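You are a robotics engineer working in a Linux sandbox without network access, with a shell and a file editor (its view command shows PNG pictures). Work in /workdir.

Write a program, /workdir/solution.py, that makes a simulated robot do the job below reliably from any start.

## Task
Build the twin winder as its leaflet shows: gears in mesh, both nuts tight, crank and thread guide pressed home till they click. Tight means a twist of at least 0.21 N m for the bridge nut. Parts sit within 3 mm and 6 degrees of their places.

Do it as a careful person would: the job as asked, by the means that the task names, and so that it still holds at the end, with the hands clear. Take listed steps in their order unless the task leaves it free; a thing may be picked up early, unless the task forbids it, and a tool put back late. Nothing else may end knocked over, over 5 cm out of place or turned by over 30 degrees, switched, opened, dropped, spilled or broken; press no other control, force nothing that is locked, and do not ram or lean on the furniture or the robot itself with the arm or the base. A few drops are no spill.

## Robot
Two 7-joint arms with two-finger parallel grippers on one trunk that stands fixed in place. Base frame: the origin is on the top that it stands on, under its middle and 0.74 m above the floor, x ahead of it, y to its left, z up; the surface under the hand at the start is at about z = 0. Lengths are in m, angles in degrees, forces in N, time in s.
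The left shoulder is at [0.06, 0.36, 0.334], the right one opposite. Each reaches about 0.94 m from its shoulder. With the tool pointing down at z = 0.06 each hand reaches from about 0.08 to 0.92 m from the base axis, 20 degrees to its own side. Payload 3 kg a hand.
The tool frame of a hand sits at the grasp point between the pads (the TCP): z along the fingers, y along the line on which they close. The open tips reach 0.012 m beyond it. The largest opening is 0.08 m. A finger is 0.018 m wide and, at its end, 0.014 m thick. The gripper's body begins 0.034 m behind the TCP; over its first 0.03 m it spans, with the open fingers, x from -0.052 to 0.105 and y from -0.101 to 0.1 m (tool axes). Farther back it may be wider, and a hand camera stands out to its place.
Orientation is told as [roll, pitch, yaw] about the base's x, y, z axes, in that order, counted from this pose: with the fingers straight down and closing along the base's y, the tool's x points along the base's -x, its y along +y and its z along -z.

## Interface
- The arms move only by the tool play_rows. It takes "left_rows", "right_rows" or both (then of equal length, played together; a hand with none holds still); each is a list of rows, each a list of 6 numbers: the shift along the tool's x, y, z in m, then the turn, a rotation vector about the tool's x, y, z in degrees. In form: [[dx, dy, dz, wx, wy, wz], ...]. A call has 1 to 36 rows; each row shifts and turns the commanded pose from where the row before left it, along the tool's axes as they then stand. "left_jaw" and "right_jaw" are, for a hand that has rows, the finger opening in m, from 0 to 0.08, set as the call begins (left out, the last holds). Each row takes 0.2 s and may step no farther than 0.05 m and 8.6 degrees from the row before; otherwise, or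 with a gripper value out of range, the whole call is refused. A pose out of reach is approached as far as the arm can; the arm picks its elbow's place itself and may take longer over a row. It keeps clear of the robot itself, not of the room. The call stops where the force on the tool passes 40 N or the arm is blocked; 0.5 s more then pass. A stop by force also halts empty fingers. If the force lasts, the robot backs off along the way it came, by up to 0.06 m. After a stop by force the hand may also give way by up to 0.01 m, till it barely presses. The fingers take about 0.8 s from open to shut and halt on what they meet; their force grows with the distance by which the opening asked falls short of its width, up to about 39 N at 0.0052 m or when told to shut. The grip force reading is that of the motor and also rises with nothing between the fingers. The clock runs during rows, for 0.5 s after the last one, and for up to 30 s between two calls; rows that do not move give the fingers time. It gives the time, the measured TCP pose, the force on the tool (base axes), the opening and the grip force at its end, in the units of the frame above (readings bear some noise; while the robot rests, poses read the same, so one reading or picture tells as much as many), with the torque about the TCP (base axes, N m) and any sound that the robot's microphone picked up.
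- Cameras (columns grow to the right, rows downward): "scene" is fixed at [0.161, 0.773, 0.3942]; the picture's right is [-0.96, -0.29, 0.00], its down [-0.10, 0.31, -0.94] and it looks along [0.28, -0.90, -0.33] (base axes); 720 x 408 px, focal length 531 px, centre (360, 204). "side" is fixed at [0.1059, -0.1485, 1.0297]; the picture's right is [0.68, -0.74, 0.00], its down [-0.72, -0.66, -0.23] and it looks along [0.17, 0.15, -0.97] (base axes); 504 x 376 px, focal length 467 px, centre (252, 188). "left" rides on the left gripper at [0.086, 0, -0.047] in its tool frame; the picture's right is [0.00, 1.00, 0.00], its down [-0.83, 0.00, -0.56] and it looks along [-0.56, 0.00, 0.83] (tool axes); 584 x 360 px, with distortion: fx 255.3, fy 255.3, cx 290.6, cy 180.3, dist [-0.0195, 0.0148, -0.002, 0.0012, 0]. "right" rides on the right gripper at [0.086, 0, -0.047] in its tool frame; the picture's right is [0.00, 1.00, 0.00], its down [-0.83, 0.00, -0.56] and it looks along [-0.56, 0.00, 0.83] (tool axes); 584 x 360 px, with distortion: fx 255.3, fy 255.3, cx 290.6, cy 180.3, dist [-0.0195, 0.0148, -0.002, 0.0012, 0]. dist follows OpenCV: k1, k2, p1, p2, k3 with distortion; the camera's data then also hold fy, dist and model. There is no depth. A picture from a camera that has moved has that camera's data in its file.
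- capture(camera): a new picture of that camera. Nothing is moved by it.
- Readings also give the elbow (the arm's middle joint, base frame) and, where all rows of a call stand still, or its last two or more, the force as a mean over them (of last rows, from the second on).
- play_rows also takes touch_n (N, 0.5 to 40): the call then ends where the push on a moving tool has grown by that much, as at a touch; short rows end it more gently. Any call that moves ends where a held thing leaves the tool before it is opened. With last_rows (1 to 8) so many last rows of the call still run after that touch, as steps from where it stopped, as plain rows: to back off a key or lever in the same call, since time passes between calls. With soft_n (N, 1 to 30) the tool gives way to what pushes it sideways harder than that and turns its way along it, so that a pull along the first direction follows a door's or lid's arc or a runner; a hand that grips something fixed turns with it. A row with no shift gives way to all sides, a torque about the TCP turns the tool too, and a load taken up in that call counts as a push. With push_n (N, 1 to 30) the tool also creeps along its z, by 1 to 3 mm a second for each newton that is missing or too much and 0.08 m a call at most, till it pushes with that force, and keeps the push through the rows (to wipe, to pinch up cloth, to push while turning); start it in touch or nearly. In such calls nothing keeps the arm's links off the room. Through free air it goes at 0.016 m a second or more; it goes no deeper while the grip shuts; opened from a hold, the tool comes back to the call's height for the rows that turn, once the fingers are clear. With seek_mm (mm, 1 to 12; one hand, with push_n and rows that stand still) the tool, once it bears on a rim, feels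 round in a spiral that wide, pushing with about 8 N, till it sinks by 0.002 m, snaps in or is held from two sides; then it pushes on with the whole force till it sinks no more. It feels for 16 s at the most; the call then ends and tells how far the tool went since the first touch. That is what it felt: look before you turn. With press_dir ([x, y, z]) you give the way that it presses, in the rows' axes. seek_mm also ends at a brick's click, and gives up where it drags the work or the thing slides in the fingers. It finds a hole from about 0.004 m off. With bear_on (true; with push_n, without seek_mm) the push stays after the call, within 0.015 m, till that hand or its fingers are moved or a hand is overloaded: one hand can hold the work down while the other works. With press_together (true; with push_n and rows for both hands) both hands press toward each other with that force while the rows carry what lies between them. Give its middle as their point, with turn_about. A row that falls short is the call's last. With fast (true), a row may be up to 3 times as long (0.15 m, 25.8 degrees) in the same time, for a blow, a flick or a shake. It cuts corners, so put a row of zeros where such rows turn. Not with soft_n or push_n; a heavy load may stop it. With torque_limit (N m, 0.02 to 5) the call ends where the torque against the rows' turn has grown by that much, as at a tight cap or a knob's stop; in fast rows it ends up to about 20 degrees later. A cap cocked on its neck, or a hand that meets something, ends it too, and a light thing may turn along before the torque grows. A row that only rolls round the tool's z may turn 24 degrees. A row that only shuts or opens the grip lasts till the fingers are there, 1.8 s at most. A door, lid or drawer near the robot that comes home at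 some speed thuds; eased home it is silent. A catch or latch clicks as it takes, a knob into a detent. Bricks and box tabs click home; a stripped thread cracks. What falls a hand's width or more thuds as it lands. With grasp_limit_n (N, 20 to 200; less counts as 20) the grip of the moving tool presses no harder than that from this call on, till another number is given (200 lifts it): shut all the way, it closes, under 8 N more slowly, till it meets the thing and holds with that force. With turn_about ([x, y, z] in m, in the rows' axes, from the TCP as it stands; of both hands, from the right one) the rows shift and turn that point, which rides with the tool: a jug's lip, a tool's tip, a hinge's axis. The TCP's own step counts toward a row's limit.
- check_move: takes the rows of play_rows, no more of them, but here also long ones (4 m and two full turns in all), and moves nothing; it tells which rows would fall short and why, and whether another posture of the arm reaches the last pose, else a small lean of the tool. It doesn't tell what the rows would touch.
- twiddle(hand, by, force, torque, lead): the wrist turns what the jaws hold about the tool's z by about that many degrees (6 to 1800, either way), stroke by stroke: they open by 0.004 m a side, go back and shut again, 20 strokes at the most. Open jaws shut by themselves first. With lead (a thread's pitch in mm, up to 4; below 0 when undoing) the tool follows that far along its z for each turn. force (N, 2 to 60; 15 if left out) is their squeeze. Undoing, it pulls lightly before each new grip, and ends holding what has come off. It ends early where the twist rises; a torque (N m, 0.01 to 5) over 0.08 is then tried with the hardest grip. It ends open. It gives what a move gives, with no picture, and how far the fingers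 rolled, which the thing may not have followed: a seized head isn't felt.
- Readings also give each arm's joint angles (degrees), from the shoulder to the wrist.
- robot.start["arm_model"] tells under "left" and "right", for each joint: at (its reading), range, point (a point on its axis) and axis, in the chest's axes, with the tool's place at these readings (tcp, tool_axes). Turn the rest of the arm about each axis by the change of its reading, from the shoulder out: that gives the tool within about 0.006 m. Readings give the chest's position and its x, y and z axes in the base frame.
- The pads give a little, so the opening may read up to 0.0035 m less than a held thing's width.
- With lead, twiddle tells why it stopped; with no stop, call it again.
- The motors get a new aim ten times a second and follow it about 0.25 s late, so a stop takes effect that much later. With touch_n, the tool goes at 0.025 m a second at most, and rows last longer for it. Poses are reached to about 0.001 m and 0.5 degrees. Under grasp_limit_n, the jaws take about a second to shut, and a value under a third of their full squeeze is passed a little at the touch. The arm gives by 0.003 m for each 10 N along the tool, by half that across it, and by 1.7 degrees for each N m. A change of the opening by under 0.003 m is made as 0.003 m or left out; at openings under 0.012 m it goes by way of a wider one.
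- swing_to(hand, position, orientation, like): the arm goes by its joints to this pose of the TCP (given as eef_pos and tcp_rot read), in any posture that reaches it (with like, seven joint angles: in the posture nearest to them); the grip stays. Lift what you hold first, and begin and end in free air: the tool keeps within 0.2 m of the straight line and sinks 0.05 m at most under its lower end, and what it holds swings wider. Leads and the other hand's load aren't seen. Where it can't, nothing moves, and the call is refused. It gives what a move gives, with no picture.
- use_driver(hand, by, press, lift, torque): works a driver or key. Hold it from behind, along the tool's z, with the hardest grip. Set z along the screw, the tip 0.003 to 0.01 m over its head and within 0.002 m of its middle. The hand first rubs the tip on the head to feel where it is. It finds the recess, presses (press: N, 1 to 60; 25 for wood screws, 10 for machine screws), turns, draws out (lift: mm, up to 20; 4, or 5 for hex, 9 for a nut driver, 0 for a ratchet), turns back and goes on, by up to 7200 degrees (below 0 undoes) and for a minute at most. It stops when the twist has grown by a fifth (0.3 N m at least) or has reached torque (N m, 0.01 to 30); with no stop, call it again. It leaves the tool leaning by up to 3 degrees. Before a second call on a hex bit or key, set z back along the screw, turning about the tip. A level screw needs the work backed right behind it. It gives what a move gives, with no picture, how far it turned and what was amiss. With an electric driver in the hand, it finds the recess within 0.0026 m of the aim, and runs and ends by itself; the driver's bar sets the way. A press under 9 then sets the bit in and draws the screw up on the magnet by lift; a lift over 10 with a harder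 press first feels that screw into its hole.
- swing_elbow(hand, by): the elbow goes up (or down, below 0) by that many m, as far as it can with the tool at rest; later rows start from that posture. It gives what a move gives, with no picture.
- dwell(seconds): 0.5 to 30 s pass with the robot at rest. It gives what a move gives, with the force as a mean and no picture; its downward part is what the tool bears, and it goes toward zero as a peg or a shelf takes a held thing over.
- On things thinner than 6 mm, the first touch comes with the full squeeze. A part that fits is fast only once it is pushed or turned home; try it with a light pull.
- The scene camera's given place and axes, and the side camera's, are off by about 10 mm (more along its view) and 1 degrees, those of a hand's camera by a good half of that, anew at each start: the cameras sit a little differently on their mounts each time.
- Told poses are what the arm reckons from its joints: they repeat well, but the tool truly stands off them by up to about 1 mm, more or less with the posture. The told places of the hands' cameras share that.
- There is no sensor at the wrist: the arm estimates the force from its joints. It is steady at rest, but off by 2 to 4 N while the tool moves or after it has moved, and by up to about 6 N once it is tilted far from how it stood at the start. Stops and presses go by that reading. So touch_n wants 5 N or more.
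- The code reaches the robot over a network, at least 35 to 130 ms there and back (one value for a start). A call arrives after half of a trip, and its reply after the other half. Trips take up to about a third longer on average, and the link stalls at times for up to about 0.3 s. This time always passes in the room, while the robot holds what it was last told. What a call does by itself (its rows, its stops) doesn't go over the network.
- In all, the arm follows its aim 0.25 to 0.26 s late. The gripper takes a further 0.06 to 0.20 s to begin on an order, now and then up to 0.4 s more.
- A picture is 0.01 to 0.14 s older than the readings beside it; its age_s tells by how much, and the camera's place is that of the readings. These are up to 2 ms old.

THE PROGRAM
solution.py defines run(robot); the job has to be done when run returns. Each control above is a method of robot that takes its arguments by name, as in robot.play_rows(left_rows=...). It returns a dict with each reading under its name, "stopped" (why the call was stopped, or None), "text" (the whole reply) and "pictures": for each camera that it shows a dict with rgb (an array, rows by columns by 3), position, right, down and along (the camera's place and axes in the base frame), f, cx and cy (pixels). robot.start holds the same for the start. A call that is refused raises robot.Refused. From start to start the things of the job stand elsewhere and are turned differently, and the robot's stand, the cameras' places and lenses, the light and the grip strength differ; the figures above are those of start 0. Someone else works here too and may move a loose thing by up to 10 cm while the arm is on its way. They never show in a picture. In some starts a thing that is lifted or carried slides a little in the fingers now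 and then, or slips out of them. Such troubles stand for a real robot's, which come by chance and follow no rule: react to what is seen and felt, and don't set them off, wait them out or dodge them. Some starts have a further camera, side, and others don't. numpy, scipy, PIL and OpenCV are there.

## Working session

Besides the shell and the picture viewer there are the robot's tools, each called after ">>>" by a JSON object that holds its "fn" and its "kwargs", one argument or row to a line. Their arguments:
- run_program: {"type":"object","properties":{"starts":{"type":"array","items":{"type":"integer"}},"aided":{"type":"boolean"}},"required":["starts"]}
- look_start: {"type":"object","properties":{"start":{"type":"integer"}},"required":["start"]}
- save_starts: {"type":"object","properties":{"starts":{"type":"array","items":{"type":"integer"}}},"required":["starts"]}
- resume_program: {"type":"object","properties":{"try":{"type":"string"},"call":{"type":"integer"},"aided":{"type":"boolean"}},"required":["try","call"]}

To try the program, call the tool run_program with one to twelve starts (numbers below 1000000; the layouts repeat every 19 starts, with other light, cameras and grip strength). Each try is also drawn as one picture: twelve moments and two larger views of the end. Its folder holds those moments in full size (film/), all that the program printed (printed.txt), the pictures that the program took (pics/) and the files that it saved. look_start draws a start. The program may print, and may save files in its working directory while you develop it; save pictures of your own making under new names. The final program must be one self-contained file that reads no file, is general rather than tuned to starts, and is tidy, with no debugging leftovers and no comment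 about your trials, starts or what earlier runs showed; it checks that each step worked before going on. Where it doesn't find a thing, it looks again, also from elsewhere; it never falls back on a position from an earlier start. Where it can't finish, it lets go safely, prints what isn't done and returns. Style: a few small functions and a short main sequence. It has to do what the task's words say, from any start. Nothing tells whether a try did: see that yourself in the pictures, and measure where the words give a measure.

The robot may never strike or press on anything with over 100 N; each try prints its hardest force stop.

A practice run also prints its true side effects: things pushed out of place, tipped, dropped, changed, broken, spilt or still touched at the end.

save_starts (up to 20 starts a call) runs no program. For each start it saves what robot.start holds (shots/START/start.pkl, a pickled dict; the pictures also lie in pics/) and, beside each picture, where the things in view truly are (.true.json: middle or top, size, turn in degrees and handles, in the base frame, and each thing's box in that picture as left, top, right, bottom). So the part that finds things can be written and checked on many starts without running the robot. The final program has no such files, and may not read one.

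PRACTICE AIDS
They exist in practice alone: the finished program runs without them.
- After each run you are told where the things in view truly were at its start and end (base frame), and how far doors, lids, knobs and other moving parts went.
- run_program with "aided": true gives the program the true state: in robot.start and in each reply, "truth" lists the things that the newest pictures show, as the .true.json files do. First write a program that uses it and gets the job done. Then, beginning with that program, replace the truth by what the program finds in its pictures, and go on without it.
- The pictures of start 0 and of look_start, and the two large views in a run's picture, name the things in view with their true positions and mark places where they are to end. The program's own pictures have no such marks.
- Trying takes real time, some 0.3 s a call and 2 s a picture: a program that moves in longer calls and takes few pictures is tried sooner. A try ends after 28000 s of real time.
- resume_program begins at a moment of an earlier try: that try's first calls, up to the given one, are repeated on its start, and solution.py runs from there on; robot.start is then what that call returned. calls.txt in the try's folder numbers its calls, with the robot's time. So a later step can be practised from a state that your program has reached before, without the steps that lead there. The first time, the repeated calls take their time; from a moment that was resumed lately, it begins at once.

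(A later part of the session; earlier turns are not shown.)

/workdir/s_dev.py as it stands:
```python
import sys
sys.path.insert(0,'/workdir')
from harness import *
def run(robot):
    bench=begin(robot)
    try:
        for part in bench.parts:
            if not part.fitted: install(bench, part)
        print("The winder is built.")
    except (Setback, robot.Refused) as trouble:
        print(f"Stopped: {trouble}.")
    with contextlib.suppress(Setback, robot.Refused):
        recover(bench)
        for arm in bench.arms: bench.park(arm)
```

>>> {"fn": "run_program", "kwargs": {
  "starts": [35,36,39,40,41,42,43,44,45,46,47,49]
}}

```text
start 35: the program crashed; ended at 116 s after 75 calls; force stops 0; side effects: none; picture: runs/033_start35/film.png
truly, at the start (base frame, m): brass bush middle [0.205, 0.062, 0.018], turned 127.0 degrees; brass bush middle [0.328, 0.096, 0.018], turned -95.0 degrees; brass bush middle [0.438, 0.104, 0.018], turned 124.0 degrees; brass bush middle [0.37, 0.094, 0.018], turned 167.0 degrees; big gear middle [0.144, 0.233, 0.049], turned 134.0 degrees; spindle gear middle [0.198, -0.066, 0.042], turned 54.0 degrees; idler gear middle [0.107, 0.023, 0.025], turned -171.0 degrees; spindle gear middle [0.423, 0.182, 0.042], turned -116.0 degrees; bridge bar middle [0.415, -0.07, 0.023], turned -90.0 degrees; spacer tube middle [0.142, -0.246, 0.025], turned 20.0 degrees; red thread bobbin middle [0.245, -0.3, 0.016], turned -90.0 degrees; red thread reel middle [0.282, -0.427, 0.033], turned 58.0 degrees; spacer tube middle [0.286, -0.227, 0.025], turned 138.0 degrees; green thread bobbin middle [0.192, -0.194, 0.016], turned -118.0 degrees; green thread reel middle [0.222, -0.462, 0.015], turned 2.0 degrees;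 bridge nut middle [0.334, -0.234, 0.016], turned -143.0 degrees
truly, at the end (base frame, m): brass bush middle [0.205, 0.062, 0.018], turned 127.0 degrees; brass bush middle [0.328, 0.096, 0.018], turned -95.0 degrees; brass bush middle [0.438, 0.104, 0.018], turned 124.0 degrees; brass bush middle [0.37, 0.094, 0.018], turned 167.0 degrees; big gear middle [0.144, 0.233, 0.049], turned 134.0 degrees; spindle gear middle [0.198, -0.066, 0.042], turned 54.0 degrees; idler gear middle [0.107, 0.023, 0.025], turned -171.0 degrees; spindle gear middle [0.423, 0.182, 0.042], turned -116.0 degrees; bridge bar middle [0.415, -0.07, 0.023], turned -90.0 degrees; spacer tube middle [0.142, -0.246, 0.025], turned 20.0 degrees; red thread bobbin middle [0.245, -0.3, 0.016], turned -90.0 degrees; red thread reel middle [0.282, -0.427, 0.033], turned 58.0 degrees; spacer tube middle [0.286, -0.227, 0.025], turned 138.0 degrees; green thread bobbin middle [0.192, -0.194, 0.016], turned -118.0 degrees; green thread reel middle [0.222, -0.462, 0.015], turned 2.0 degrees; bridge nut middle [0.334, -0.234, 0.016], turned -143.0 degrees
Traceback (most recent call last):
  File "solution.py", line 1713, in run
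    def run(robot): _run(Proxy(robot))
                    ~~~~^^^^^^^^^^^^^^
  File "solution.py", line 1627, in run
    survey(bench)
    ~~~~~~^^^^^^^
  File "solution.py", line 1708, in survey
    V=_survey(b); pickle.dump(state(b),open('surveyed.pkl','wb'))
                  ~~~~~~~~~~~^^^^^^^^^^^^^^^^^^^^^^^^^^^^^^^^^^^^
_pickle.PicklingError: Can't pickle <class '<run_path>.Fit'>: import of module '<run_path>' failed

start 36: the program crashed; ended at 113 s after 74 calls; force stops 0; side effects: none; picture: runs/033_start36/film.png
truly, at the start (base frame, m): brass bush middle [0.256, 0.32, 0.018], turned 167.0 degrees; brass bush middle [0.305, 0.224, 0.018], turned -94.0 degrees; brass bush middle [0.396, 0.211, 0.018], turned -108.0 degrees; brass bush middle [0.36, -0.132, 0.018], turned 179.0 degrees; big gear middle [0.315, 0.343, 0.049], turned -87.0 degrees; spindle gear middle [0.103, 0.18, 0.033], turned 52.0 degrees; idler gear middle [0.167, 0.048, 0.034], turned 2.0 degrees; spindle gear middle [0.455, 0.284, 0.033], turned -5.0 degrees; bridge bar middle [0.415, 0.03, 0.023], turned -90.0 degrees; spacer tube middle [0.131, -0.135, 0.016], turned 165.0 degrees; red thread bobbin middle [0.245, -0.2, 0.016], turned -90.0 degrees; red thread reel middle [0.2, -0.265, 0.033], turned -90.0 degrees; spacer tube middle [0.33, -0.186, 0.025], turned 173.0 degrees; green thread bobbin middle [0.088, -0.224, 0.007], turned -42.0 degrees; green thread reel middle [0.204, -0.372, 0.015], turned 7.0 degrees; bridge nut middle [0.241, -0.144, 0.016], turned -98.0 degrees
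truly, at the end (base frame, m): brass bush middle [0.256, 0.32, 0.018], turned 167.0 degrees; brass bush middle [0.305, 0.224, 0.018], turned -94.0 degrees; brass bush middle [0.396, 0.211, 0.018], turned -108.0 degrees; brass bush middle [0.36, -0.132, 0.018], turned 179.0 degrees; big gear middle [0.315, 0.343, 0.049], turned -87.0 degrees; spindle gear middle [0.103, 0.18, 0.033], turned 52.0 degrees; idler gear middle [0.167, 0.048, 0.034], turned 2.0 degrees; spindle gear middle [0.455, 0.284, 0.033], turned -5.0 degrees; bridge bar middle [0.415, 0.03, 0.023], turned -90.0 degrees; spacer tube middle [0.131, -0.135, 0.016], turned 165.0 degrees; red thread bobbin middle [0.245, -0.2, 0.016], turned -90.0 degrees; red thread reel middle [0.2, -0.265, 0.033], turned -90.0 degrees; spacer tube middle [0.33, -0.186, 0.025], turned 173.0 degrees; green thread bobbin middle [0.088, -0.224, 0.007], turned -42.0 degrees; green thread reel middle [0.204, -0.372, 0.015], turned 7.0 degrees; bridge nut middle [0.241, -0.144, 0.016], turned -98.0 degrees
Traceback (most recent call last):
  File "solution.py", line 1713, in run
    def run(robot): _run(Proxy(robot))
                    ~~~~^^^^^^^^^^^^^^
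  File "solution.py", line 1627, in run
    survey(bench)
    ~~~~~~^^^^^^^
  File "solution.py", line 1708, in survey
    V=_survey(b); pickle.dump(state(b),open('surveyed.pkl','wb'))
                  ~~~~~~~~~~~^^^^^^^^^^^^^^^^^^^^^^^^^^^^^^^^^^^^
_pickle.PicklingError: Can't pickle <class '<run_path>.Fit'>: import of module '<run_path>' failed

start 39: the program crashed; ended at 116 s after 75 calls; force stops 0; side effects: none; picture: runs/033_start39/film.png
truly, at the start (base frame, m): brass bush middle [0.127, 0.193, 0.009], turned -65.0 degrees; brass bush middle [0.406, 0.132, 0.018], turned -83.0 degrees; brass bush middle [0.422, 0.083, 0.018], turned 74.0 degrees; brass bush middle [0.315, 0.127, 0.018], turned 14.0 degrees; big gear middle [0.212, 0.27, 0.049], turned -84.0 degrees; spindle gear middle [0.325, 0.213, 0.042], turned -25.0 degrees; idler gear middle [0.115, 0.084, 0.025], turned 174.0 degrees; spindle gear middle [0.432, 0.229, 0.042], turned 130.0 degrees; bridge bar middle [0.415, -0.07, 0.023], turned -90.0 degrees; spacer tube middle [0.097, -0.128, 0.016], turned 117.0 degrees; red thread bobbin middle [0.245, -0.3, 0.016], turned -90.0 degrees; red thread reel middle [0.212, -0.413, 0.033], turned 4.0 degrees; spacer tube middle [0.295, -0.283, 0.025], turned 44.0 degrees; green thread bobbin middle [0.18, -0.086, 0.016], turned -113.0 degrees; green thread reel middle [0.27, -0.365, 0.033], turned -90.0 degrees; bridge nut middle [0.31, -0.235, 0.016], turned -90.0 degrees
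truly, at the end (base frame, m): brass bush middle [0.127, 0.193, 0.009], turned -65.0 degrees; brass bush middle [0.406, 0.132, 0.018], turned -83.0 degrees; brass bush middle [0.422, 0.083, 0.018], turned 74.0 degrees; brass bush middle [0.315, 0.127, 0.018], turned 14.0 degrees; big gear middle [0.212, 0.27, 0.049], turned -84.0 degrees; spindle gear middle [0.325, 0.213, 0.042], turned -25.0 degrees; idler gear middle [0.115, 0.084, 0.025], turned 174.0 degrees; spindle gear middle [0.432, 0.229, 0.042], turned 130.0 degrees; bridge bar middle [0.415, -0.07, 0.023], turned -90.0 degrees; spacer tube middle [0.097, -0.128, 0.016], turned 117.0 degrees; red thread bobbin middle [0.245, -0.3, 0.016], turned -90.0 degrees; red thread reel middle [0.212, -0.413, 0.033], turned 4.0 degrees; spacer tube middle [0.295, -0.283, 0.025], turned 44.0 degrees; green thread bobbin middle [0.18, -0.086, 0.016], turned -113.0 degrees; green thread reel middle [0.27, -0.365, 0.033], turned -90.0 degrees; bridge nut middle [0.31, -0.235, 0.016], turned -90.0 degrees
Traceback (most recent call last):
  File "solution.py", line 1713, in run
    def run(robot): _run(Proxy(robot))
                    ~~~~^^^^^^^^^^^^^^
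  File "solution.py", line 1627, in run
    survey(bench)
    ~~~~~~^^^^^^^
  File "solution.py", line 1708, in survey
    V=_survey(b); pickle.dump(state(b),open('surveyed.pkl','wb'))
                  ~~~~~~~~~~~^^^^^^^^^^^^^^^^^^^^^^^^^^^^^^^^^^^^
_pickle.PicklingError: Can't pickle <class '<run_path>.Fit'>: import of module '<run_path>' failed

start 40: the program crashed; ended at 116 s after 73 calls; force stops 0; side effects: none; picture: runs/033_start40/film.png
truly, at the start (base frame, m): brass bush middle [0.244, 0.044, 0.018], turned 140.0 degrees; brass bush middle [0.484, 0.204, 0.018], turned 130.0 degrees; brass bush middle [0.297, 0.148, 0.018], turned 36.0 degrees; brass bush middle [0.425, -0.142, 0.018], turned -48.0 degrees; big gear middle [0.163, 0.228, 0.04], turned 89.0 degrees; spindle gear middle [0.383, 0.318, 0.042], turned 52.0 degrees; idler gear middle [0.14, 0.128, 0.025], turned -56.0 degrees; spindle gear middle [0.452, 0.286, 0.042], turned 78.0 degrees; bridge bar middle [0.465, -0.02, 0.023], turned -90.0 degrees; spacer tube middle [0.212, -0.037, 0.025], turned -25.0 degrees; red thread bobbin middle [0.295, -0.25, 0.016], turned -90.0 degrees; red thread reel middle [0.25, -0.315, 0.033], turned -90.0 degrees; spacer tube middle [0.261, -0.185, 0.025], turned -113.0 degrees; green thread bobbin middle [0.183, -0.281, 0.012], turned -177.0 degrees; green thread reel middle [0.32, -0.371, 0.033], turned 111.0 degrees; bridge nut middle [0.356, -0.213, 0.016], turned -166.0 degrees
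truly, at the end (base frame, m): brass bush middle [0.244, 0.044, 0.018], turned 140.0 degrees; brass bush middle [0.484, 0.204, 0.018], turned 130.0 degrees; brass bush middle [0.297, 0.148, 0.018], turned 36.0 degrees; brass bush middle [0.425, -0.142, 0.018], turned -48.0 degrees; big gear middle [0.163, 0.228, 0.04], turned 89.0 degrees; spindle gear middle [0.383, 0.318, 0.042], turned 52.0 degrees; idler gear middle [0.14, 0.128, 0.025], turned -56.0 degrees; spindle gear middle [0.452, 0.286, 0.042], turned 78.0 degrees; bridge bar middle [0.465, -0.02, 0.023], turned -90.0 degrees; spacer tube middle [0.212, -0.037, 0.025], turned -25.0 degrees; red thread bobbin middle [0.295, -0.25, 0.016], turned -90.0 degrees; red thread reel middle [0.25, -0.315, 0.033], turned -90.0 degrees; spacer tube middle [0.261, -0.185, 0.025], turned -113.0 degrees; green thread bobbin middle [0.183, -0.281, 0.012], turned -177.0 degrees; green thread reel middle [0.32, -0.371, 0.033], turned 111.0 degrees; bridge nut middle [0.356, -0.213, 0.016], turned -166.0 degrees
Traceback (most recent call last):
  File "solution.py", line 1713, in run
    def run(robot): _run(Proxy(robot))
                    ~~~~^^^^^^^^^^^^^^
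  File "solution.py", line 1627, in run
    survey(bench)
    ~~~~~~^^^^^^^
  File "solution.py", line 1708, in survey
    V=_survey(b); pickle.dump(state(b),open('surveyed.pkl','wb'))
                  ~~~~~~~~~~~^^^^^^^^^^^^^^^^^^^^^^^^^^^^^^^^^^^^
_pickle.PicklingError: Can't pickle <class '<run_path>.Fit'>: import of module '<run_path>' failed

start 41: the program crashed; ended at 112 s after 73 calls; force stops 0; side effects: none; picture: runs/033_start41/film.png
truly, at the start (base frame, m): brass bush middle [0.362, 0.304, 0.018], turned 78.0 degrees; brass bush middle [0.363, 0.125, 0.018], turned 36.0 degrees; brass bush middle [0.452, 0.146, 0.018], turned -68.0 degrees; brass bush middle [0.494, 0.184, 0.018], turned 3.0 degrees; big gear middle [0.199, 0.083, 0.049], turned -76.0 degrees; spindle gear middle [0.184, 0.178, 0.033], turned 154.0 degrees; idler gear middle [0.17, 0.279, 0.025], turned 139.0 degrees; spindle gear middle [0.497, 0.244, 0.042], turned 51.0 degrees; bridge bar middle [0.465, -0.02, 0.023], turned -90.0 degrees; spacer tube middle [0.202, -0.109, 0.025], turned 109.0 degrees; red thread bobbin middle [0.295, -0.25, 0.016], turned -90.0 degrees; red thread reel middle [0.268, -0.32, 0.033], turned -114.0 degrees; spacer tube middle [0.281, -0.165, 0.025], turned 145.0 degrees; green thread bobbin middle [0.068, -0.214, 0.007], turned 29.0 degrees; green thread reel middle [0.273, -0.417, 0.015], turned 5.0 degrees; bridge nut middle [0.36, -0.234, 0.016], turned -13.0 degrees
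truly, at the end (base frame, m): brass bush middle [0.362, 0.304, 0.018], turned 78.0 degrees; brass bush middle [0.363, 0.125, 0.018], turned 36.0 degrees; brass bush middle [0.452, 0.146, 0.018], turned -68.0 degrees; brass bush middle [0.494, 0.184, 0.018], turned 3.0 degrees; big gear middle [0.199, 0.083, 0.049], turned -76.0 degrees; spindle gear middle [0.184, 0.178, 0.033], turned 154.0 degrees; idler gear middle [0.17, 0.279, 0.025], turned 139.0 degrees; spindle gear middle [0.497, 0.244, 0.042], turned 51.0 degrees; bridge bar middle [0.465, -0.02, 0.023], turned -90.0 degrees; spacer tube middle [0.202, -0.109, 0.025], turned 109.0 degrees; red thread bobbin middle [0.295, -0.25, 0.016], turned -90.0 degrees; red thread reel middle [0.268, -0.32, 0.033], turned -114.0 degrees; spacer tube middle [0.281, -0.165, 0.025], turned 145.0 degrees; green thread bobbin middle [0.068, -0.214, 0.007], turned 29.0 degrees; green thread reel middle [0.273, -0.417, 0.015], turned 5.0 degrees; bridge nut middle [0.36, -0.234, 0.016], turned -13.0 degrees
Traceback (most recent call last):
  File "solution.py", line 1713, in run
    def run(robot): _run(Proxy(robot))
                    ~~~~^^^^^^^^^^^^^^
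  File "solution.py", line 1627, in run
    survey(bench)
    ~~~~~~^^^^^^^
  File "solution.py", line 1708, in survey
    V=_survey(b); pickle.dump(state(b),open('surveyed.pkl','wb'))
                  ~~~~~~~~~~~^^^^^^^^^^^^^^^^^^^^^^^^^^^^^^^^^^^^
_pickle.PicklingError: Can't pickle <class '<run_path>.Fit'>: import of module '<run_path>' failed

start 42: the program crashed; ended at 108 s after 73 calls; force stops 0; side effects: none; picture: runs/033_start42/film.png
truly, at the start (base frame, m): brass bush middle [0.233, 0.077, 0.018], turned 97.0 degrees; brass bush middle [0.491, 0.118, 0.018], turned -135.0 degrees; brass bush middle [0.32, 0.162, 0.018], turned 76.0 degrees; brass bush middle [0.426, 0.158, 0.018], turned -78.0 degrees; big gear middle [0.162, 0.228, 0.037], turned 22.0 degrees; spindle gear middle [0.383, 0.266, 0.042], turned 22.0 degrees; idler gear middle [0.179, 0.095, 0.025], turned 18.0 degrees; spindle gear middle [0.498, 0.27, 0.042], turned -118.0 degrees; bridge bar middle [0.465, -0.02, 0.023], turned -90.0 degrees; spacer tube middle [0.109, -0.059, 0.016], turned -127.0 degrees; red thread bobbin middle [0.295, -0.25, 0.016], turned -90.0 degrees; red thread reel middle [0.295, -0.327, 0.033], turned 12.0 degrees; spacer tube middle [0.289, -0.169, 0.025], turned -61.0 degrees; green thread bobbin middle [0.183, -0.316, 0.012], turned 78.0 degrees; green thread reel middle [0.298, -0.405, 0.024], turned -108.0 degrees; bridge nut middle [0.369, -0.221, 0.016], turned 159.0 degrees
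truly, at the end (base frame, m): brass bush middle [0.233, 0.077, 0.018], turned 97.0 degrees; brass bush middle [0.491, 0.118, 0.018], turned -135.0 degrees; brass bush middle [0.32, 0.162, 0.018], turned 76.0 degrees; brass bush middle [0.426, 0.158, 0.018], turned -78.0 degrees; big gear middle [0.162, 0.228, 0.037], turned 22.0 degrees; spindle gear middle [0.383, 0.266, 0.042], turned 22.0 degrees; idler gear middle [0.179, 0.095, 0.025], turned 18.0 degrees; spindle gear middle [0.498, 0.27, 0.042], turned -118.0 degrees; bridge bar middle [0.465, -0.02, 0.023], turned -90.0 degrees; spacer tube middle [0.109, -0.059, 0.016], turned -127.0 degrees; red thread bobbin middle [0.295, -0.25, 0.016], turned -90.0 degrees; red thread reel middle [0.295, -0.327, 0.033], turned 12.0 degrees; spacer tube middle [0.289, -0.169, 0.025], turned -61.0 degrees; green thread bobbin middle [0.183, -0.316, 0.012], turned 78.0 degrees; green thread reel middle [0.298, -0.405, 0.024], turned -108.0 degrees; bridge nut middle [0.369, -0.221, 0.016], turned 159.0 degrees
Traceback (most recent call last):
  File "solution.py", line 1713, in run
    def run(robot): _run(Proxy(robot))
                    ~~~~^^^^^^^^^^^^^^
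  File "solution.py", line 1627, in run
    survey(bench)
    ~~~~~~^^^^^^^
  File "solution.py", line 1708, in survey
    V=_survey(b); pickle.dump(state(b),open('surveyed.pkl','wb'))
                  ~~~~~~~~~~~^^^^^^^^^^^^^^^^^^^^^^^^^^^^^^^^^^^^
_pickle.PicklingError: Can't pickle <class '<run_path>.Fit'>: import of module '<run_path>' failed

start 43: the program crashed; ended at 121 s after 75 calls; force stops 0; side effects: none; picture: runs/033_start43/film.png
truly, at the start (base frame, m): brass bush middle [0.348, 0.17, 0.018], turned -98.0 degrees; brass bush middle [0.329, 0.058, 0.018], turned -80.0 degrees; brass bush middle [0.287, 0.074, 0.018], turned 170.0 degrees; brass bush middle [0.248, 0.101, 0.018], turned -12.0 degrees; big gear middle [0.18, -0.101, 0.049], turned 5.0 degrees; spindle gear middle [0.202, 0.176, 0.042], turned 155.0 degrees; idler gear middle [0.097, -0.093, 0.025], turned 25.0 degrees; spindle gear middle [0.448, 0.159, 0.042], turned -77.0 degrees; bridge bar middle [0.415, -0.12, 0.023], turned -90.0 degrees; spacer tube middle [0.164, -0.452, 0.025], turned -6.0 degrees; red thread bobbin middle [0.245, -0.35, 0.016], turned -90.0 degrees; red thread reel middle [0.213, -0.42, 0.033], turned 151.0 degrees; spacer tube middle [0.335, -0.332, 0.025], turned -106.0 degrees; green thread bobbin middle [0.055, -0.221, 0.007], turned 26.0 degrees; green thread reel middle [0.268, -0.516, 0.015], turned 172.0 degrees; bridge nut middle [0.256, -0.3, 0.016], turned 130.0 degrees
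truly, at the end (base frame, m): brass bush middle [0.348, 0.17, 0.018], turned -98.0 degrees; brass bush middle [0.329, 0.058, 0.018], turned -80.0 degrees; brass bush middle [0.287, 0.074, 0.018], turned 170.0 degrees; brass bush middle [0.248, 0.101, 0.018], turned -12.0 degrees; big gear middle [0.18, -0.101, 0.049], turned 5.0 degrees; spindle gear middle [0.202, 0.176, 0.042], turned 155.0 degrees; idler gear middle [0.097, -0.093, 0.025], turned 25.0 degrees; spindle gear middle [0.448, 0.159, 0.042], turned -77.0 degrees; bridge bar middle [0.415, -0.12, 0.023], turned -90.0 degrees; spacer tube middle [0.164, -0.452, 0.025], turned -6.0 degrees; red thread bobbin middle [0.245, -0.35, 0.016], turned -90.0 degrees; red thread reel middle [0.213, -0.42, 0.033], turned 151.0 degrees; spacer tube middle [0.335, -0.332, 0.025], turned -106.0 degrees; green thread bobbin middle [0.055, -0.221, 0.007], turned 26.0 degrees; green thread reel middle [0.268, -0.516, 0.015], turned 172.0 degrees; bridge nut middle [0.256, -0.3, 0.016], turned 130.0 degrees
Traceback (most recent call last):
  File "solution.py", line 1713, in run
    def run(robot): _run(Proxy(robot))
                    ~~~~^^^^^^^^^^^^^^
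  File "solution.py", line 1627, in run
    survey(bench)
    ~~~~~~^^^^^^^
  File "solution.py", line 1708, in survey
    V=_survey(b); pickle.dump(state(b),open('surveyed.pkl','wb'))
                  ~~~~~~~~~~~^^^^^^^^^^^^^^^^^^^^^^^^^^^^^^^^^^^^
_pickle.PicklingError: Can't pickle <class '<run_path>.Fit'>: import of module '<run_path>' failed

start 44: the program crashed; ended at 109 s after 73 calls; force stops 0; side effects: none; picture: runs/033_start44/film.png
truly, at the start (base frame, m): brass bush middle [0.092, 0.12, 0.009], turned 70.0 degrees; brass bush middle [0.438, 0.155, 0.018], turned -18.0 degrees; brass bush middle [0.424, 0.091, 0.018], turned 113.0 degrees; brass bush middle [0.479, 0.14, 0.018], turned 63.0 degrees; big gear middle [0.246, 0.184, 0.046], turned 28.0 degrees; spindle gear middle [0.17, 0.239, 0.033], turned 21.0 degrees; idler gear middle [0.247, 0.3, 0.034], turned -177.0 degrees; spindle gear middle [0.531, 0.232, 0.01], turned 107.0 degrees; bridge bar middle [0.465, -0.02, 0.023], turned -90.0 degrees; spacer tube middle [0.24, -0.065, 0.025], turned 109.0 degrees; red thread bobbin middle [0.295, -0.25, 0.016], turned -90.0 degrees; red thread reel middle [0.31, -0.413, 0.015], turned 177.0 degrees; spacer tube middle [0.295, -0.185, 0.025], turned -90.0 degrees; green thread bobbin middle [0.139, -0.202, 0.007], turned 4.0 degrees; green thread reel middle [0.32, -0.315, 0.033], turned -90.0 degrees; bridge nut middle [0.36, -0.185, 0.016], turned -90.0 degrees
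truly, at the end (base frame, m): brass bush middle [0.092, 0.12, 0.009], turned 70.0 degrees; brass bush middle [0.438, 0.155, 0.018], turned -18.0 degrees; brass bush middle [0.424, 0.091, 0.018], turned 113.0 degrees; brass bush middle [0.479, 0.14, 0.018], turned 63.0 degrees; big gear middle [0.246, 0.184, 0.046], turned 28.0 degrees; spindle gear middle [0.17, 0.239, 0.033], turned 21.0 degrees; idler gear middle [0.247, 0.3, 0.034], turned -177.0 degrees; spindle gear middle [0.531, 0.232, 0.01], turned 107.0 degrees; bridge bar middle [0.465, -0.02, 0.023], turned -90.0 degrees; spacer tube middle [0.24, -0.065, 0.025], turned 109.0 degrees; red thread bobbin middle [0.295, -0.25, 0.016], turned -90.0 degrees; red thread reel middle [0.31, -0.413, 0.015], turned 177.0 degrees; spacer tube middle [0.295, -0.185, 0.025], turned -90.0 degrees; green thread bobbin middle [0.139, -0.202, 0.007], turned 4.0 degrees; green thread reel middle [0.32, -0.315, 0.033], turned -90.0 degrees; bridge nut middle [0.36, -0.185, 0.016], turned -90.0 degrees
Traceback (most recent call last):
  File "solution.py", line 1713, in run
    def run(robot): _run(Proxy(robot))
                    ~~~~^^^^^^^^^^^^^^
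  File "solution.py", line 1627, in run
    survey(bench)
    ~~~~~~^^^^^^^
  File "solution.py", line 1708, in survey
    V=_survey(b); pickle.dump(state(b),open('surveyed.pkl','wb'))
                  ~~~~~~~~~~~^^^^^^^^^^^^^^^^^^^^^^^^^^^^^^^^^^^^
_pickle.PicklingError: Can't pickle <class '<run_path>.Fit'>: import of module '<run_path>' failed

start 45: the program crashed; ended at 110 s after 73 calls; force stops 0; side effects: none; picture: runs/033_start45/film.png
truly, at the start (base frame, m): brass bush middle [0.197, 0.108, 0.018], turned 95.0 degrees; brass bush middle [0.29, 0.195, 0.018], turned -90.0 degrees; brass bush middle [0.424, 0.122, 0.018], turned 170.0 degrees; brass bush middle [0.398, 0.247, 0.018], turned 91.0 degrees; big gear middle [0.144, 0.228, 0.04], turned -2.0 degrees; spindle gear middle [0.227, 0.323, 0.042], turned 161.0 degrees; idler gear middle [0.392, 0.329, 0.034], turned 80.0 degrees; spindle gear middle [0.45, 0.35, 0.042], turned -154.0 degrees; bridge bar middle [0.465, 0.03, 0.023], turned -90.0 degrees; spacer tube middle [0.166, -0.241, 0.009], turned 87.0 degrees; red thread bobbin middle [0.295, -0.2, 0.016], turned -90.0 degrees; red thread reel middle [0.271, -0.311, 0.033], turned 71.0 degrees; spacer tube middle [0.28, -0.162, 0.025], turned -80.0 degrees; green thread bobbin middle [0.124, -0.088, 0.007], turned -85.0 degrees; green thread reel middle [0.32, -0.265, 0.033], turned -90.0 degrees; bridge nut middle [0.36, -0.135, 0.016], turned -90.0 degrees
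truly, at the end (base frame, m): brass bush middle [0.197, 0.108, 0.018], turned 95.0 degrees; brass bush middle [0.29, 0.195, 0.018], turned -90.0 degrees; brass bush middle [0.424, 0.122, 0.018], turned 170.0 degrees; brass bush middle [0.398, 0.247, 0.018], turned 91.0 degrees; big gear middle [0.144, 0.228, 0.04], turned -2.0 degrees; spindle gear middle [0.227, 0.323, 0.042], turned 161.0 degrees; idler gear middle [0.392, 0.329, 0.034], turned 80.0 degrees; spindle gear middle [0.45, 0.35, 0.042], turned -154.0 degrees; bridge bar middle [0.465, 0.03, 0.023], turned -90.0 degrees; spacer tube middle [0.166, -0.241, 0.009], turned 87.0 degrees; red thread bobbin middle [0.295, -0.2, 0.016], turned -90.0 degrees; red thread reel middle [0.271, -0.311, 0.033], turned 71.0 degrees; spacer tube middle [0.28, -0.162, 0.025], turned -80.0 degrees; green thread bobbin middle [0.124, -0.088, 0.007], turned -85.0 degrees; green thread reel middle [0.32, -0.265, 0.033], turned -90.0 degrees; bridge nut middle [0.36, -0.135, 0.016], turned -90.0 degrees
Traceback (most recent call last):
  File "solution.py", line 1713, in run
    def run(robot): _run(Proxy(robot))
                    ~~~~^^^^^^^^^^^^^^
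  File "solution.py", line 1627, in run
    survey(bench)
    ~~~~~~^^^^^^^
  File "solution.py", line 1708, in survey
    V=_survey(b); pickle.dump(state(b),open('surveyed.pkl','wb'))
                  ~~~~~~~~~~~^^^^^^^^^^^^^^^^^^^^^^^^^^^^^^^^^^^^
_pickle.PicklingError: Can't pickle <class '<run_path>.Fit'>: import of module '<run_path>' failed

start 46: the program crashed; ended at 109 s after 73 calls; force stops 0; side effects: none; picture: runs/033_start46/film.png
truly, at the start (base frame, m): brass bush middle [0.381, 0.3, 0.018], turned 66.0 degrees; brass bush middle [0.351, 0.131, 0.018], turned -86.0 degrees; brass bush middle [0.428, 0.164, 0.018], turned -124.0 degrees; brass bush middle [0.344, 0.164, 0.018], turned 50.0 degrees; big gear middle [0.184, 0.244, 0.04], turned -80.0 degrees; spindle gear middle [0.304, 0.316, 0.042], turned -29.0 degrees; idler gear middle [0.176, 0.004, 0.025], turned 127.0 degrees; spindle gear middle [0.472, 0.245, 0.042], turned -25.0 degrees; bridge bar middle [0.465, -0.02, 0.023], turned -90.0 degrees; spacer tube middle [0.093, -0.118, 0.016], turned 143.0 degrees; red thread bobbin middle [0.295, -0.25, 0.016], turned -90.0 degrees; red thread reel middle [0.275, -0.31, 0.033], turned -114.0 degrees; spacer tube middle [0.275, -0.192, 0.025], turned 154.0 degrees; green thread bobbin middle [0.123, -0.07, 0.007], turned 99.0 degrees; green thread reel middle [0.269, -0.377, 0.033], turned -108.0 degrees; bridge nut middle [0.36, -0.185, 0.016], turned -90.0 degrees
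truly, at the end (base frame, m): brass bush middle [0.381, 0.3, 0.018], turned 66.0 degrees; brass bush middle [0.351, 0.131, 0.018], turned -86.0 degrees; brass bush middle [0.428, 0.164, 0.018], turned -124.0 degrees; brass bush middle [0.344, 0.164, 0.018], turned 50.0 degrees; big gear middle [0.184, 0.244, 0.04], turned -80.0 degrees; spindle gear middle [0.304, 0.316, 0.042], turned -29.0 degrees; idler gear middle [0.176, 0.004, 0.025], turned 127.0 degrees; spindle gear middle [0.472, 0.245, 0.042], turned -25.0 degrees; bridge bar middle [0.465, -0.02, 0.023], turned -90.0 degrees; spacer tube middle [0.093, -0.118, 0.016], turned 143.0 degrees; red thread bobbin middle [0.295, -0.25, 0.016], turned -90.0 degrees; red thread reel middle [0.275, -0.31, 0.033], turned -114.0 degrees; spacer tube middle [0.275, -0.192, 0.025], turned 154.0 degrees; green thread bobbin middle [0.123, -0.07, 0.007], turned 99.0 degrees; green thread reel middle [0.269, -0.377, 0.033], turned -108.0 degrees; bridge nut middle [0.36, -0.185, 0.016], turned -90.0 degrees
Traceback (most recent call last):
  File "solution.py", line 1713, in run
    def run(robot): _run(Proxy(robot))
                    ~~~~^^^^^^^^^^^^^^
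  File "solution.py", line 1627, in run
    survey(bench)
    ~~~~~~^^^^^^^
  File "solution.py", line 1708, in survey
    V=_survey(b); pickle.dump(state(b),open('surveyed.pkl','wb'))
                  ~~~~~~~~~~~^^^^^^^^^^^^^^^^^^^^^^^^^^^^^^^^^^^^
_pickle.PicklingError: Can't pickle <class '<run_path>.Fit'>: import of module '<run_path>' failed

start 47: the program crashed; ended at 112 s after 73 calls; force stops 0; side effects: none; picture: runs/033_start47/film.png
truly, at the start (base frame, m): brass bush middle [0.085, 0.133, 0.009], turned -119.0 degrees; brass bush middle [0.386, 0.155, 0.018], turned 95.0 degrees; brass bush middle [0.328, 0.182, 0.018], turned -116.0 degrees; brass bush middle [0.448, 0.172, 0.018], turned -84.0 degrees; big gear middle [0.144, 0.125, 0.04], turned -1.0 degrees; spindle gear middle [0.42, 0.306, 0.042], turned 60.0 degrees; idler gear middle [0.326, 0.291, 0.034], turned -176.0 degrees; spindle gear middle [0.489, 0.235, 0.042], turned 173.0 degrees; bridge bar middle [0.465, -0.02, 0.023], turned -90.0 degrees; spacer tube middle [0.162, -0.163, 0.016], turned -129.0 degrees; red thread bobbin middle [0.295, -0.25, 0.016], turned -90.0 degrees; red thread reel middle [0.296, -0.367, 0.033], turned 36.0 degrees; spacer tube middle [0.319, -0.193, 0.025], turned 147.0 degrees; green thread bobbin middle [0.192, -0.28, 0.016], turned -155.0 degrees; green thread reel middle [0.32, -0.315, 0.033], turned -90.0 degrees; bridge nut middle [0.377, -0.187, 0.016], turned 3.0 degrees
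truly, at the end (base frame, m): brass bush middle [0.085, 0.133, 0.009], turned -119.0 degrees; brass bush middle [0.386, 0.155, 0.018], turned 95.0 degrees; brass bush middle [0.328, 0.182, 0.018], turned -116.0 degrees; brass bush middle [0.448, 0.172, 0.018], turned -84.0 degrees; big gear middle [0.144, 0.125, 0.04], turned -1.0 degrees; spindle gear middle [0.42, 0.306, 0.042], turned 60.0 degrees; idler gear middle [0.326, 0.291, 0.034], turned -176.0 degrees; spindle gear middle [0.489, 0.235, 0.042], turned 173.0 degrees; bridge bar middle [0.465, -0.02, 0.023], turned -90.0 degrees; spacer tube middle [0.162, -0.163, 0.016], turned -129.0 degrees; red thread bobbin middle [0.295, -0.25, 0.016], turned -90.0 degrees; red thread reel middle [0.296, -0.367, 0.033], turned 36.0 degrees; spacer tube middle [0.319, -0.193, 0.025], turned 147.0 degrees; green thread bobbin middle [0.192, -0.28, 0.016], turned -155.0 degrees; green thread reel middle [0.32, -0.315, 0.033], turned -90.0 degrees; bridge nut middle [0.377, -0.187, 0.016], turned 3.0 degrees
Traceback (most recent call last):
  File "solution.py", line 1713, in run
    def run(robot): _run(Proxy(robot))
                    ~~~~^^^^^^^^^^^^^^
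  File "solution.py", line 1627, in run
    survey(bench)
    ~~~~~~^^^^^^^
  File "solution.py", line 1708, in survey
    V=_survey(b); pickle.dump(state(b),open('surveyed.pkl','wb'))
                  ~~~~~~~~~~~^^^^^^^^^^^^^^^^^^^^^^^^^^^^^^^^^^^^
_pickle.PicklingError: Can't pickle <class '<run_path>.Fit'>: import of module '<run_path>' failed

start 49: the program crashed; ended at 115 s after 75 calls; force stops 0; side effects: none; picture: runs/033_start49/film.png
truly, at the start (base frame, m): brass bush middle [0.124, 0.221, 0.008], turned 90.0 degrees; brass bush middle [0.296, 0.098, 0.018], turned -127.0 degrees; brass bush middle [0.373, 0.057, 0.018], turned 120.0 degrees; brass bush middle [0.341, 0.134, 0.018], turned -126.0 degrees; big gear middle [0.121, 0.128, 0.04], turned 57.0 degrees; spindle gear middle [0.376, 0.232, 0.042], turned 132.0 degrees; idler gear middle [0.24, 0.227, 0.03], turned -132.0 degrees; spindle gear middle [0.427, 0.165, 0.042], turned -50.0 degrees; bridge bar middle [0.415, -0.07, 0.023], turned -90.0 degrees; spacer tube middle [0.084, -0.158, 0.016], turned 110.0 degrees; red thread bobbin middle [0.245, -0.3, 0.016], turned -90.0 degrees; red thread reel middle [0.271, -0.471, 0.015], turned 175.0 degrees; spacer tube middle [0.222, -0.249, 0.025], turned -67.0 degrees; green thread bobbin middle [0.042, -0.12, 0.007], turned -165.0 degrees; green thread reel middle [0.215, -0.388, 0.033], turned -10.0 degrees; bridge nut middle [0.303, -0.277, 0.016], turned 2.0 degrees
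truly, at the end (base frame, m): brass bush middle [0.124, 0.221, 0.008], turned 90.0 degrees; brass bush middle [0.296, 0.098, 0.018], turned -127.0 degrees; brass bush middle [0.373, 0.057, 0.018], turned 120.0 degrees; brass bush middle [0.341, 0.134, 0.018], turned -126.0 degrees; big gear middle [0.121, 0.128, 0.04], turned 57.0 degrees; spindle gear middle [0.376, 0.232, 0.042], turned 132.0 degrees; idler gear middle [0.24, 0.227, 0.03], turned -132.0 degrees; spindle gear middle [0.427, 0.165, 0.042], turned -50.0 degrees; bridge bar middle [0.415, -0.07, 0.023], turned -90.0 degrees; spacer tube middle [0.084, -0.158, 0.016], turned 110.0 degrees; red thread bobbin middle [0.245, -0.3, 0.016], turned -90.0 degrees; red thread reel middle [0.271, -0.471, 0.015], turned 175.0 degrees; spacer tube middle [0.222, -0.249, 0.025], turned -67.0 degrees; green thread bobbin middle [0.042, -0.12, 0.007], turned -165.0 degrees; green thread reel middle [0.215, -0.388, 0.033], turned -10.0 degrees; bridge nut middle [0.303, -0.277, 0.016], turned 2.0 degrees
Traceback (most recent call last):
  File "solution.py", line 1713, in run
    def run(robot): _run(Proxy(robot))
                    ~~~~^^^^^^^^^^^^^^
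  File "solution.py", line 1627, in run
    survey(bench)
    ~~~~~~^^^^^^^
  File "solution.py", line 1708, in survey
    V=_survey(b); pickle.dump(state(b),open('surveyed.pkl','wb'))
                  ~~~~~~~~~~~^^^^^^^^^^^^^^^^^^^^^^^^^^^^^^^^^^^^
_pickle.PicklingError: Can't pickle <class '<run_path>.Fit'>: import of module '<run_path>' failed
```

```bash
cd /workdir && rm -f mkdev && rm -rf runs/033_* && cp s_dev.py solution.py
```

```text
(no output)
```

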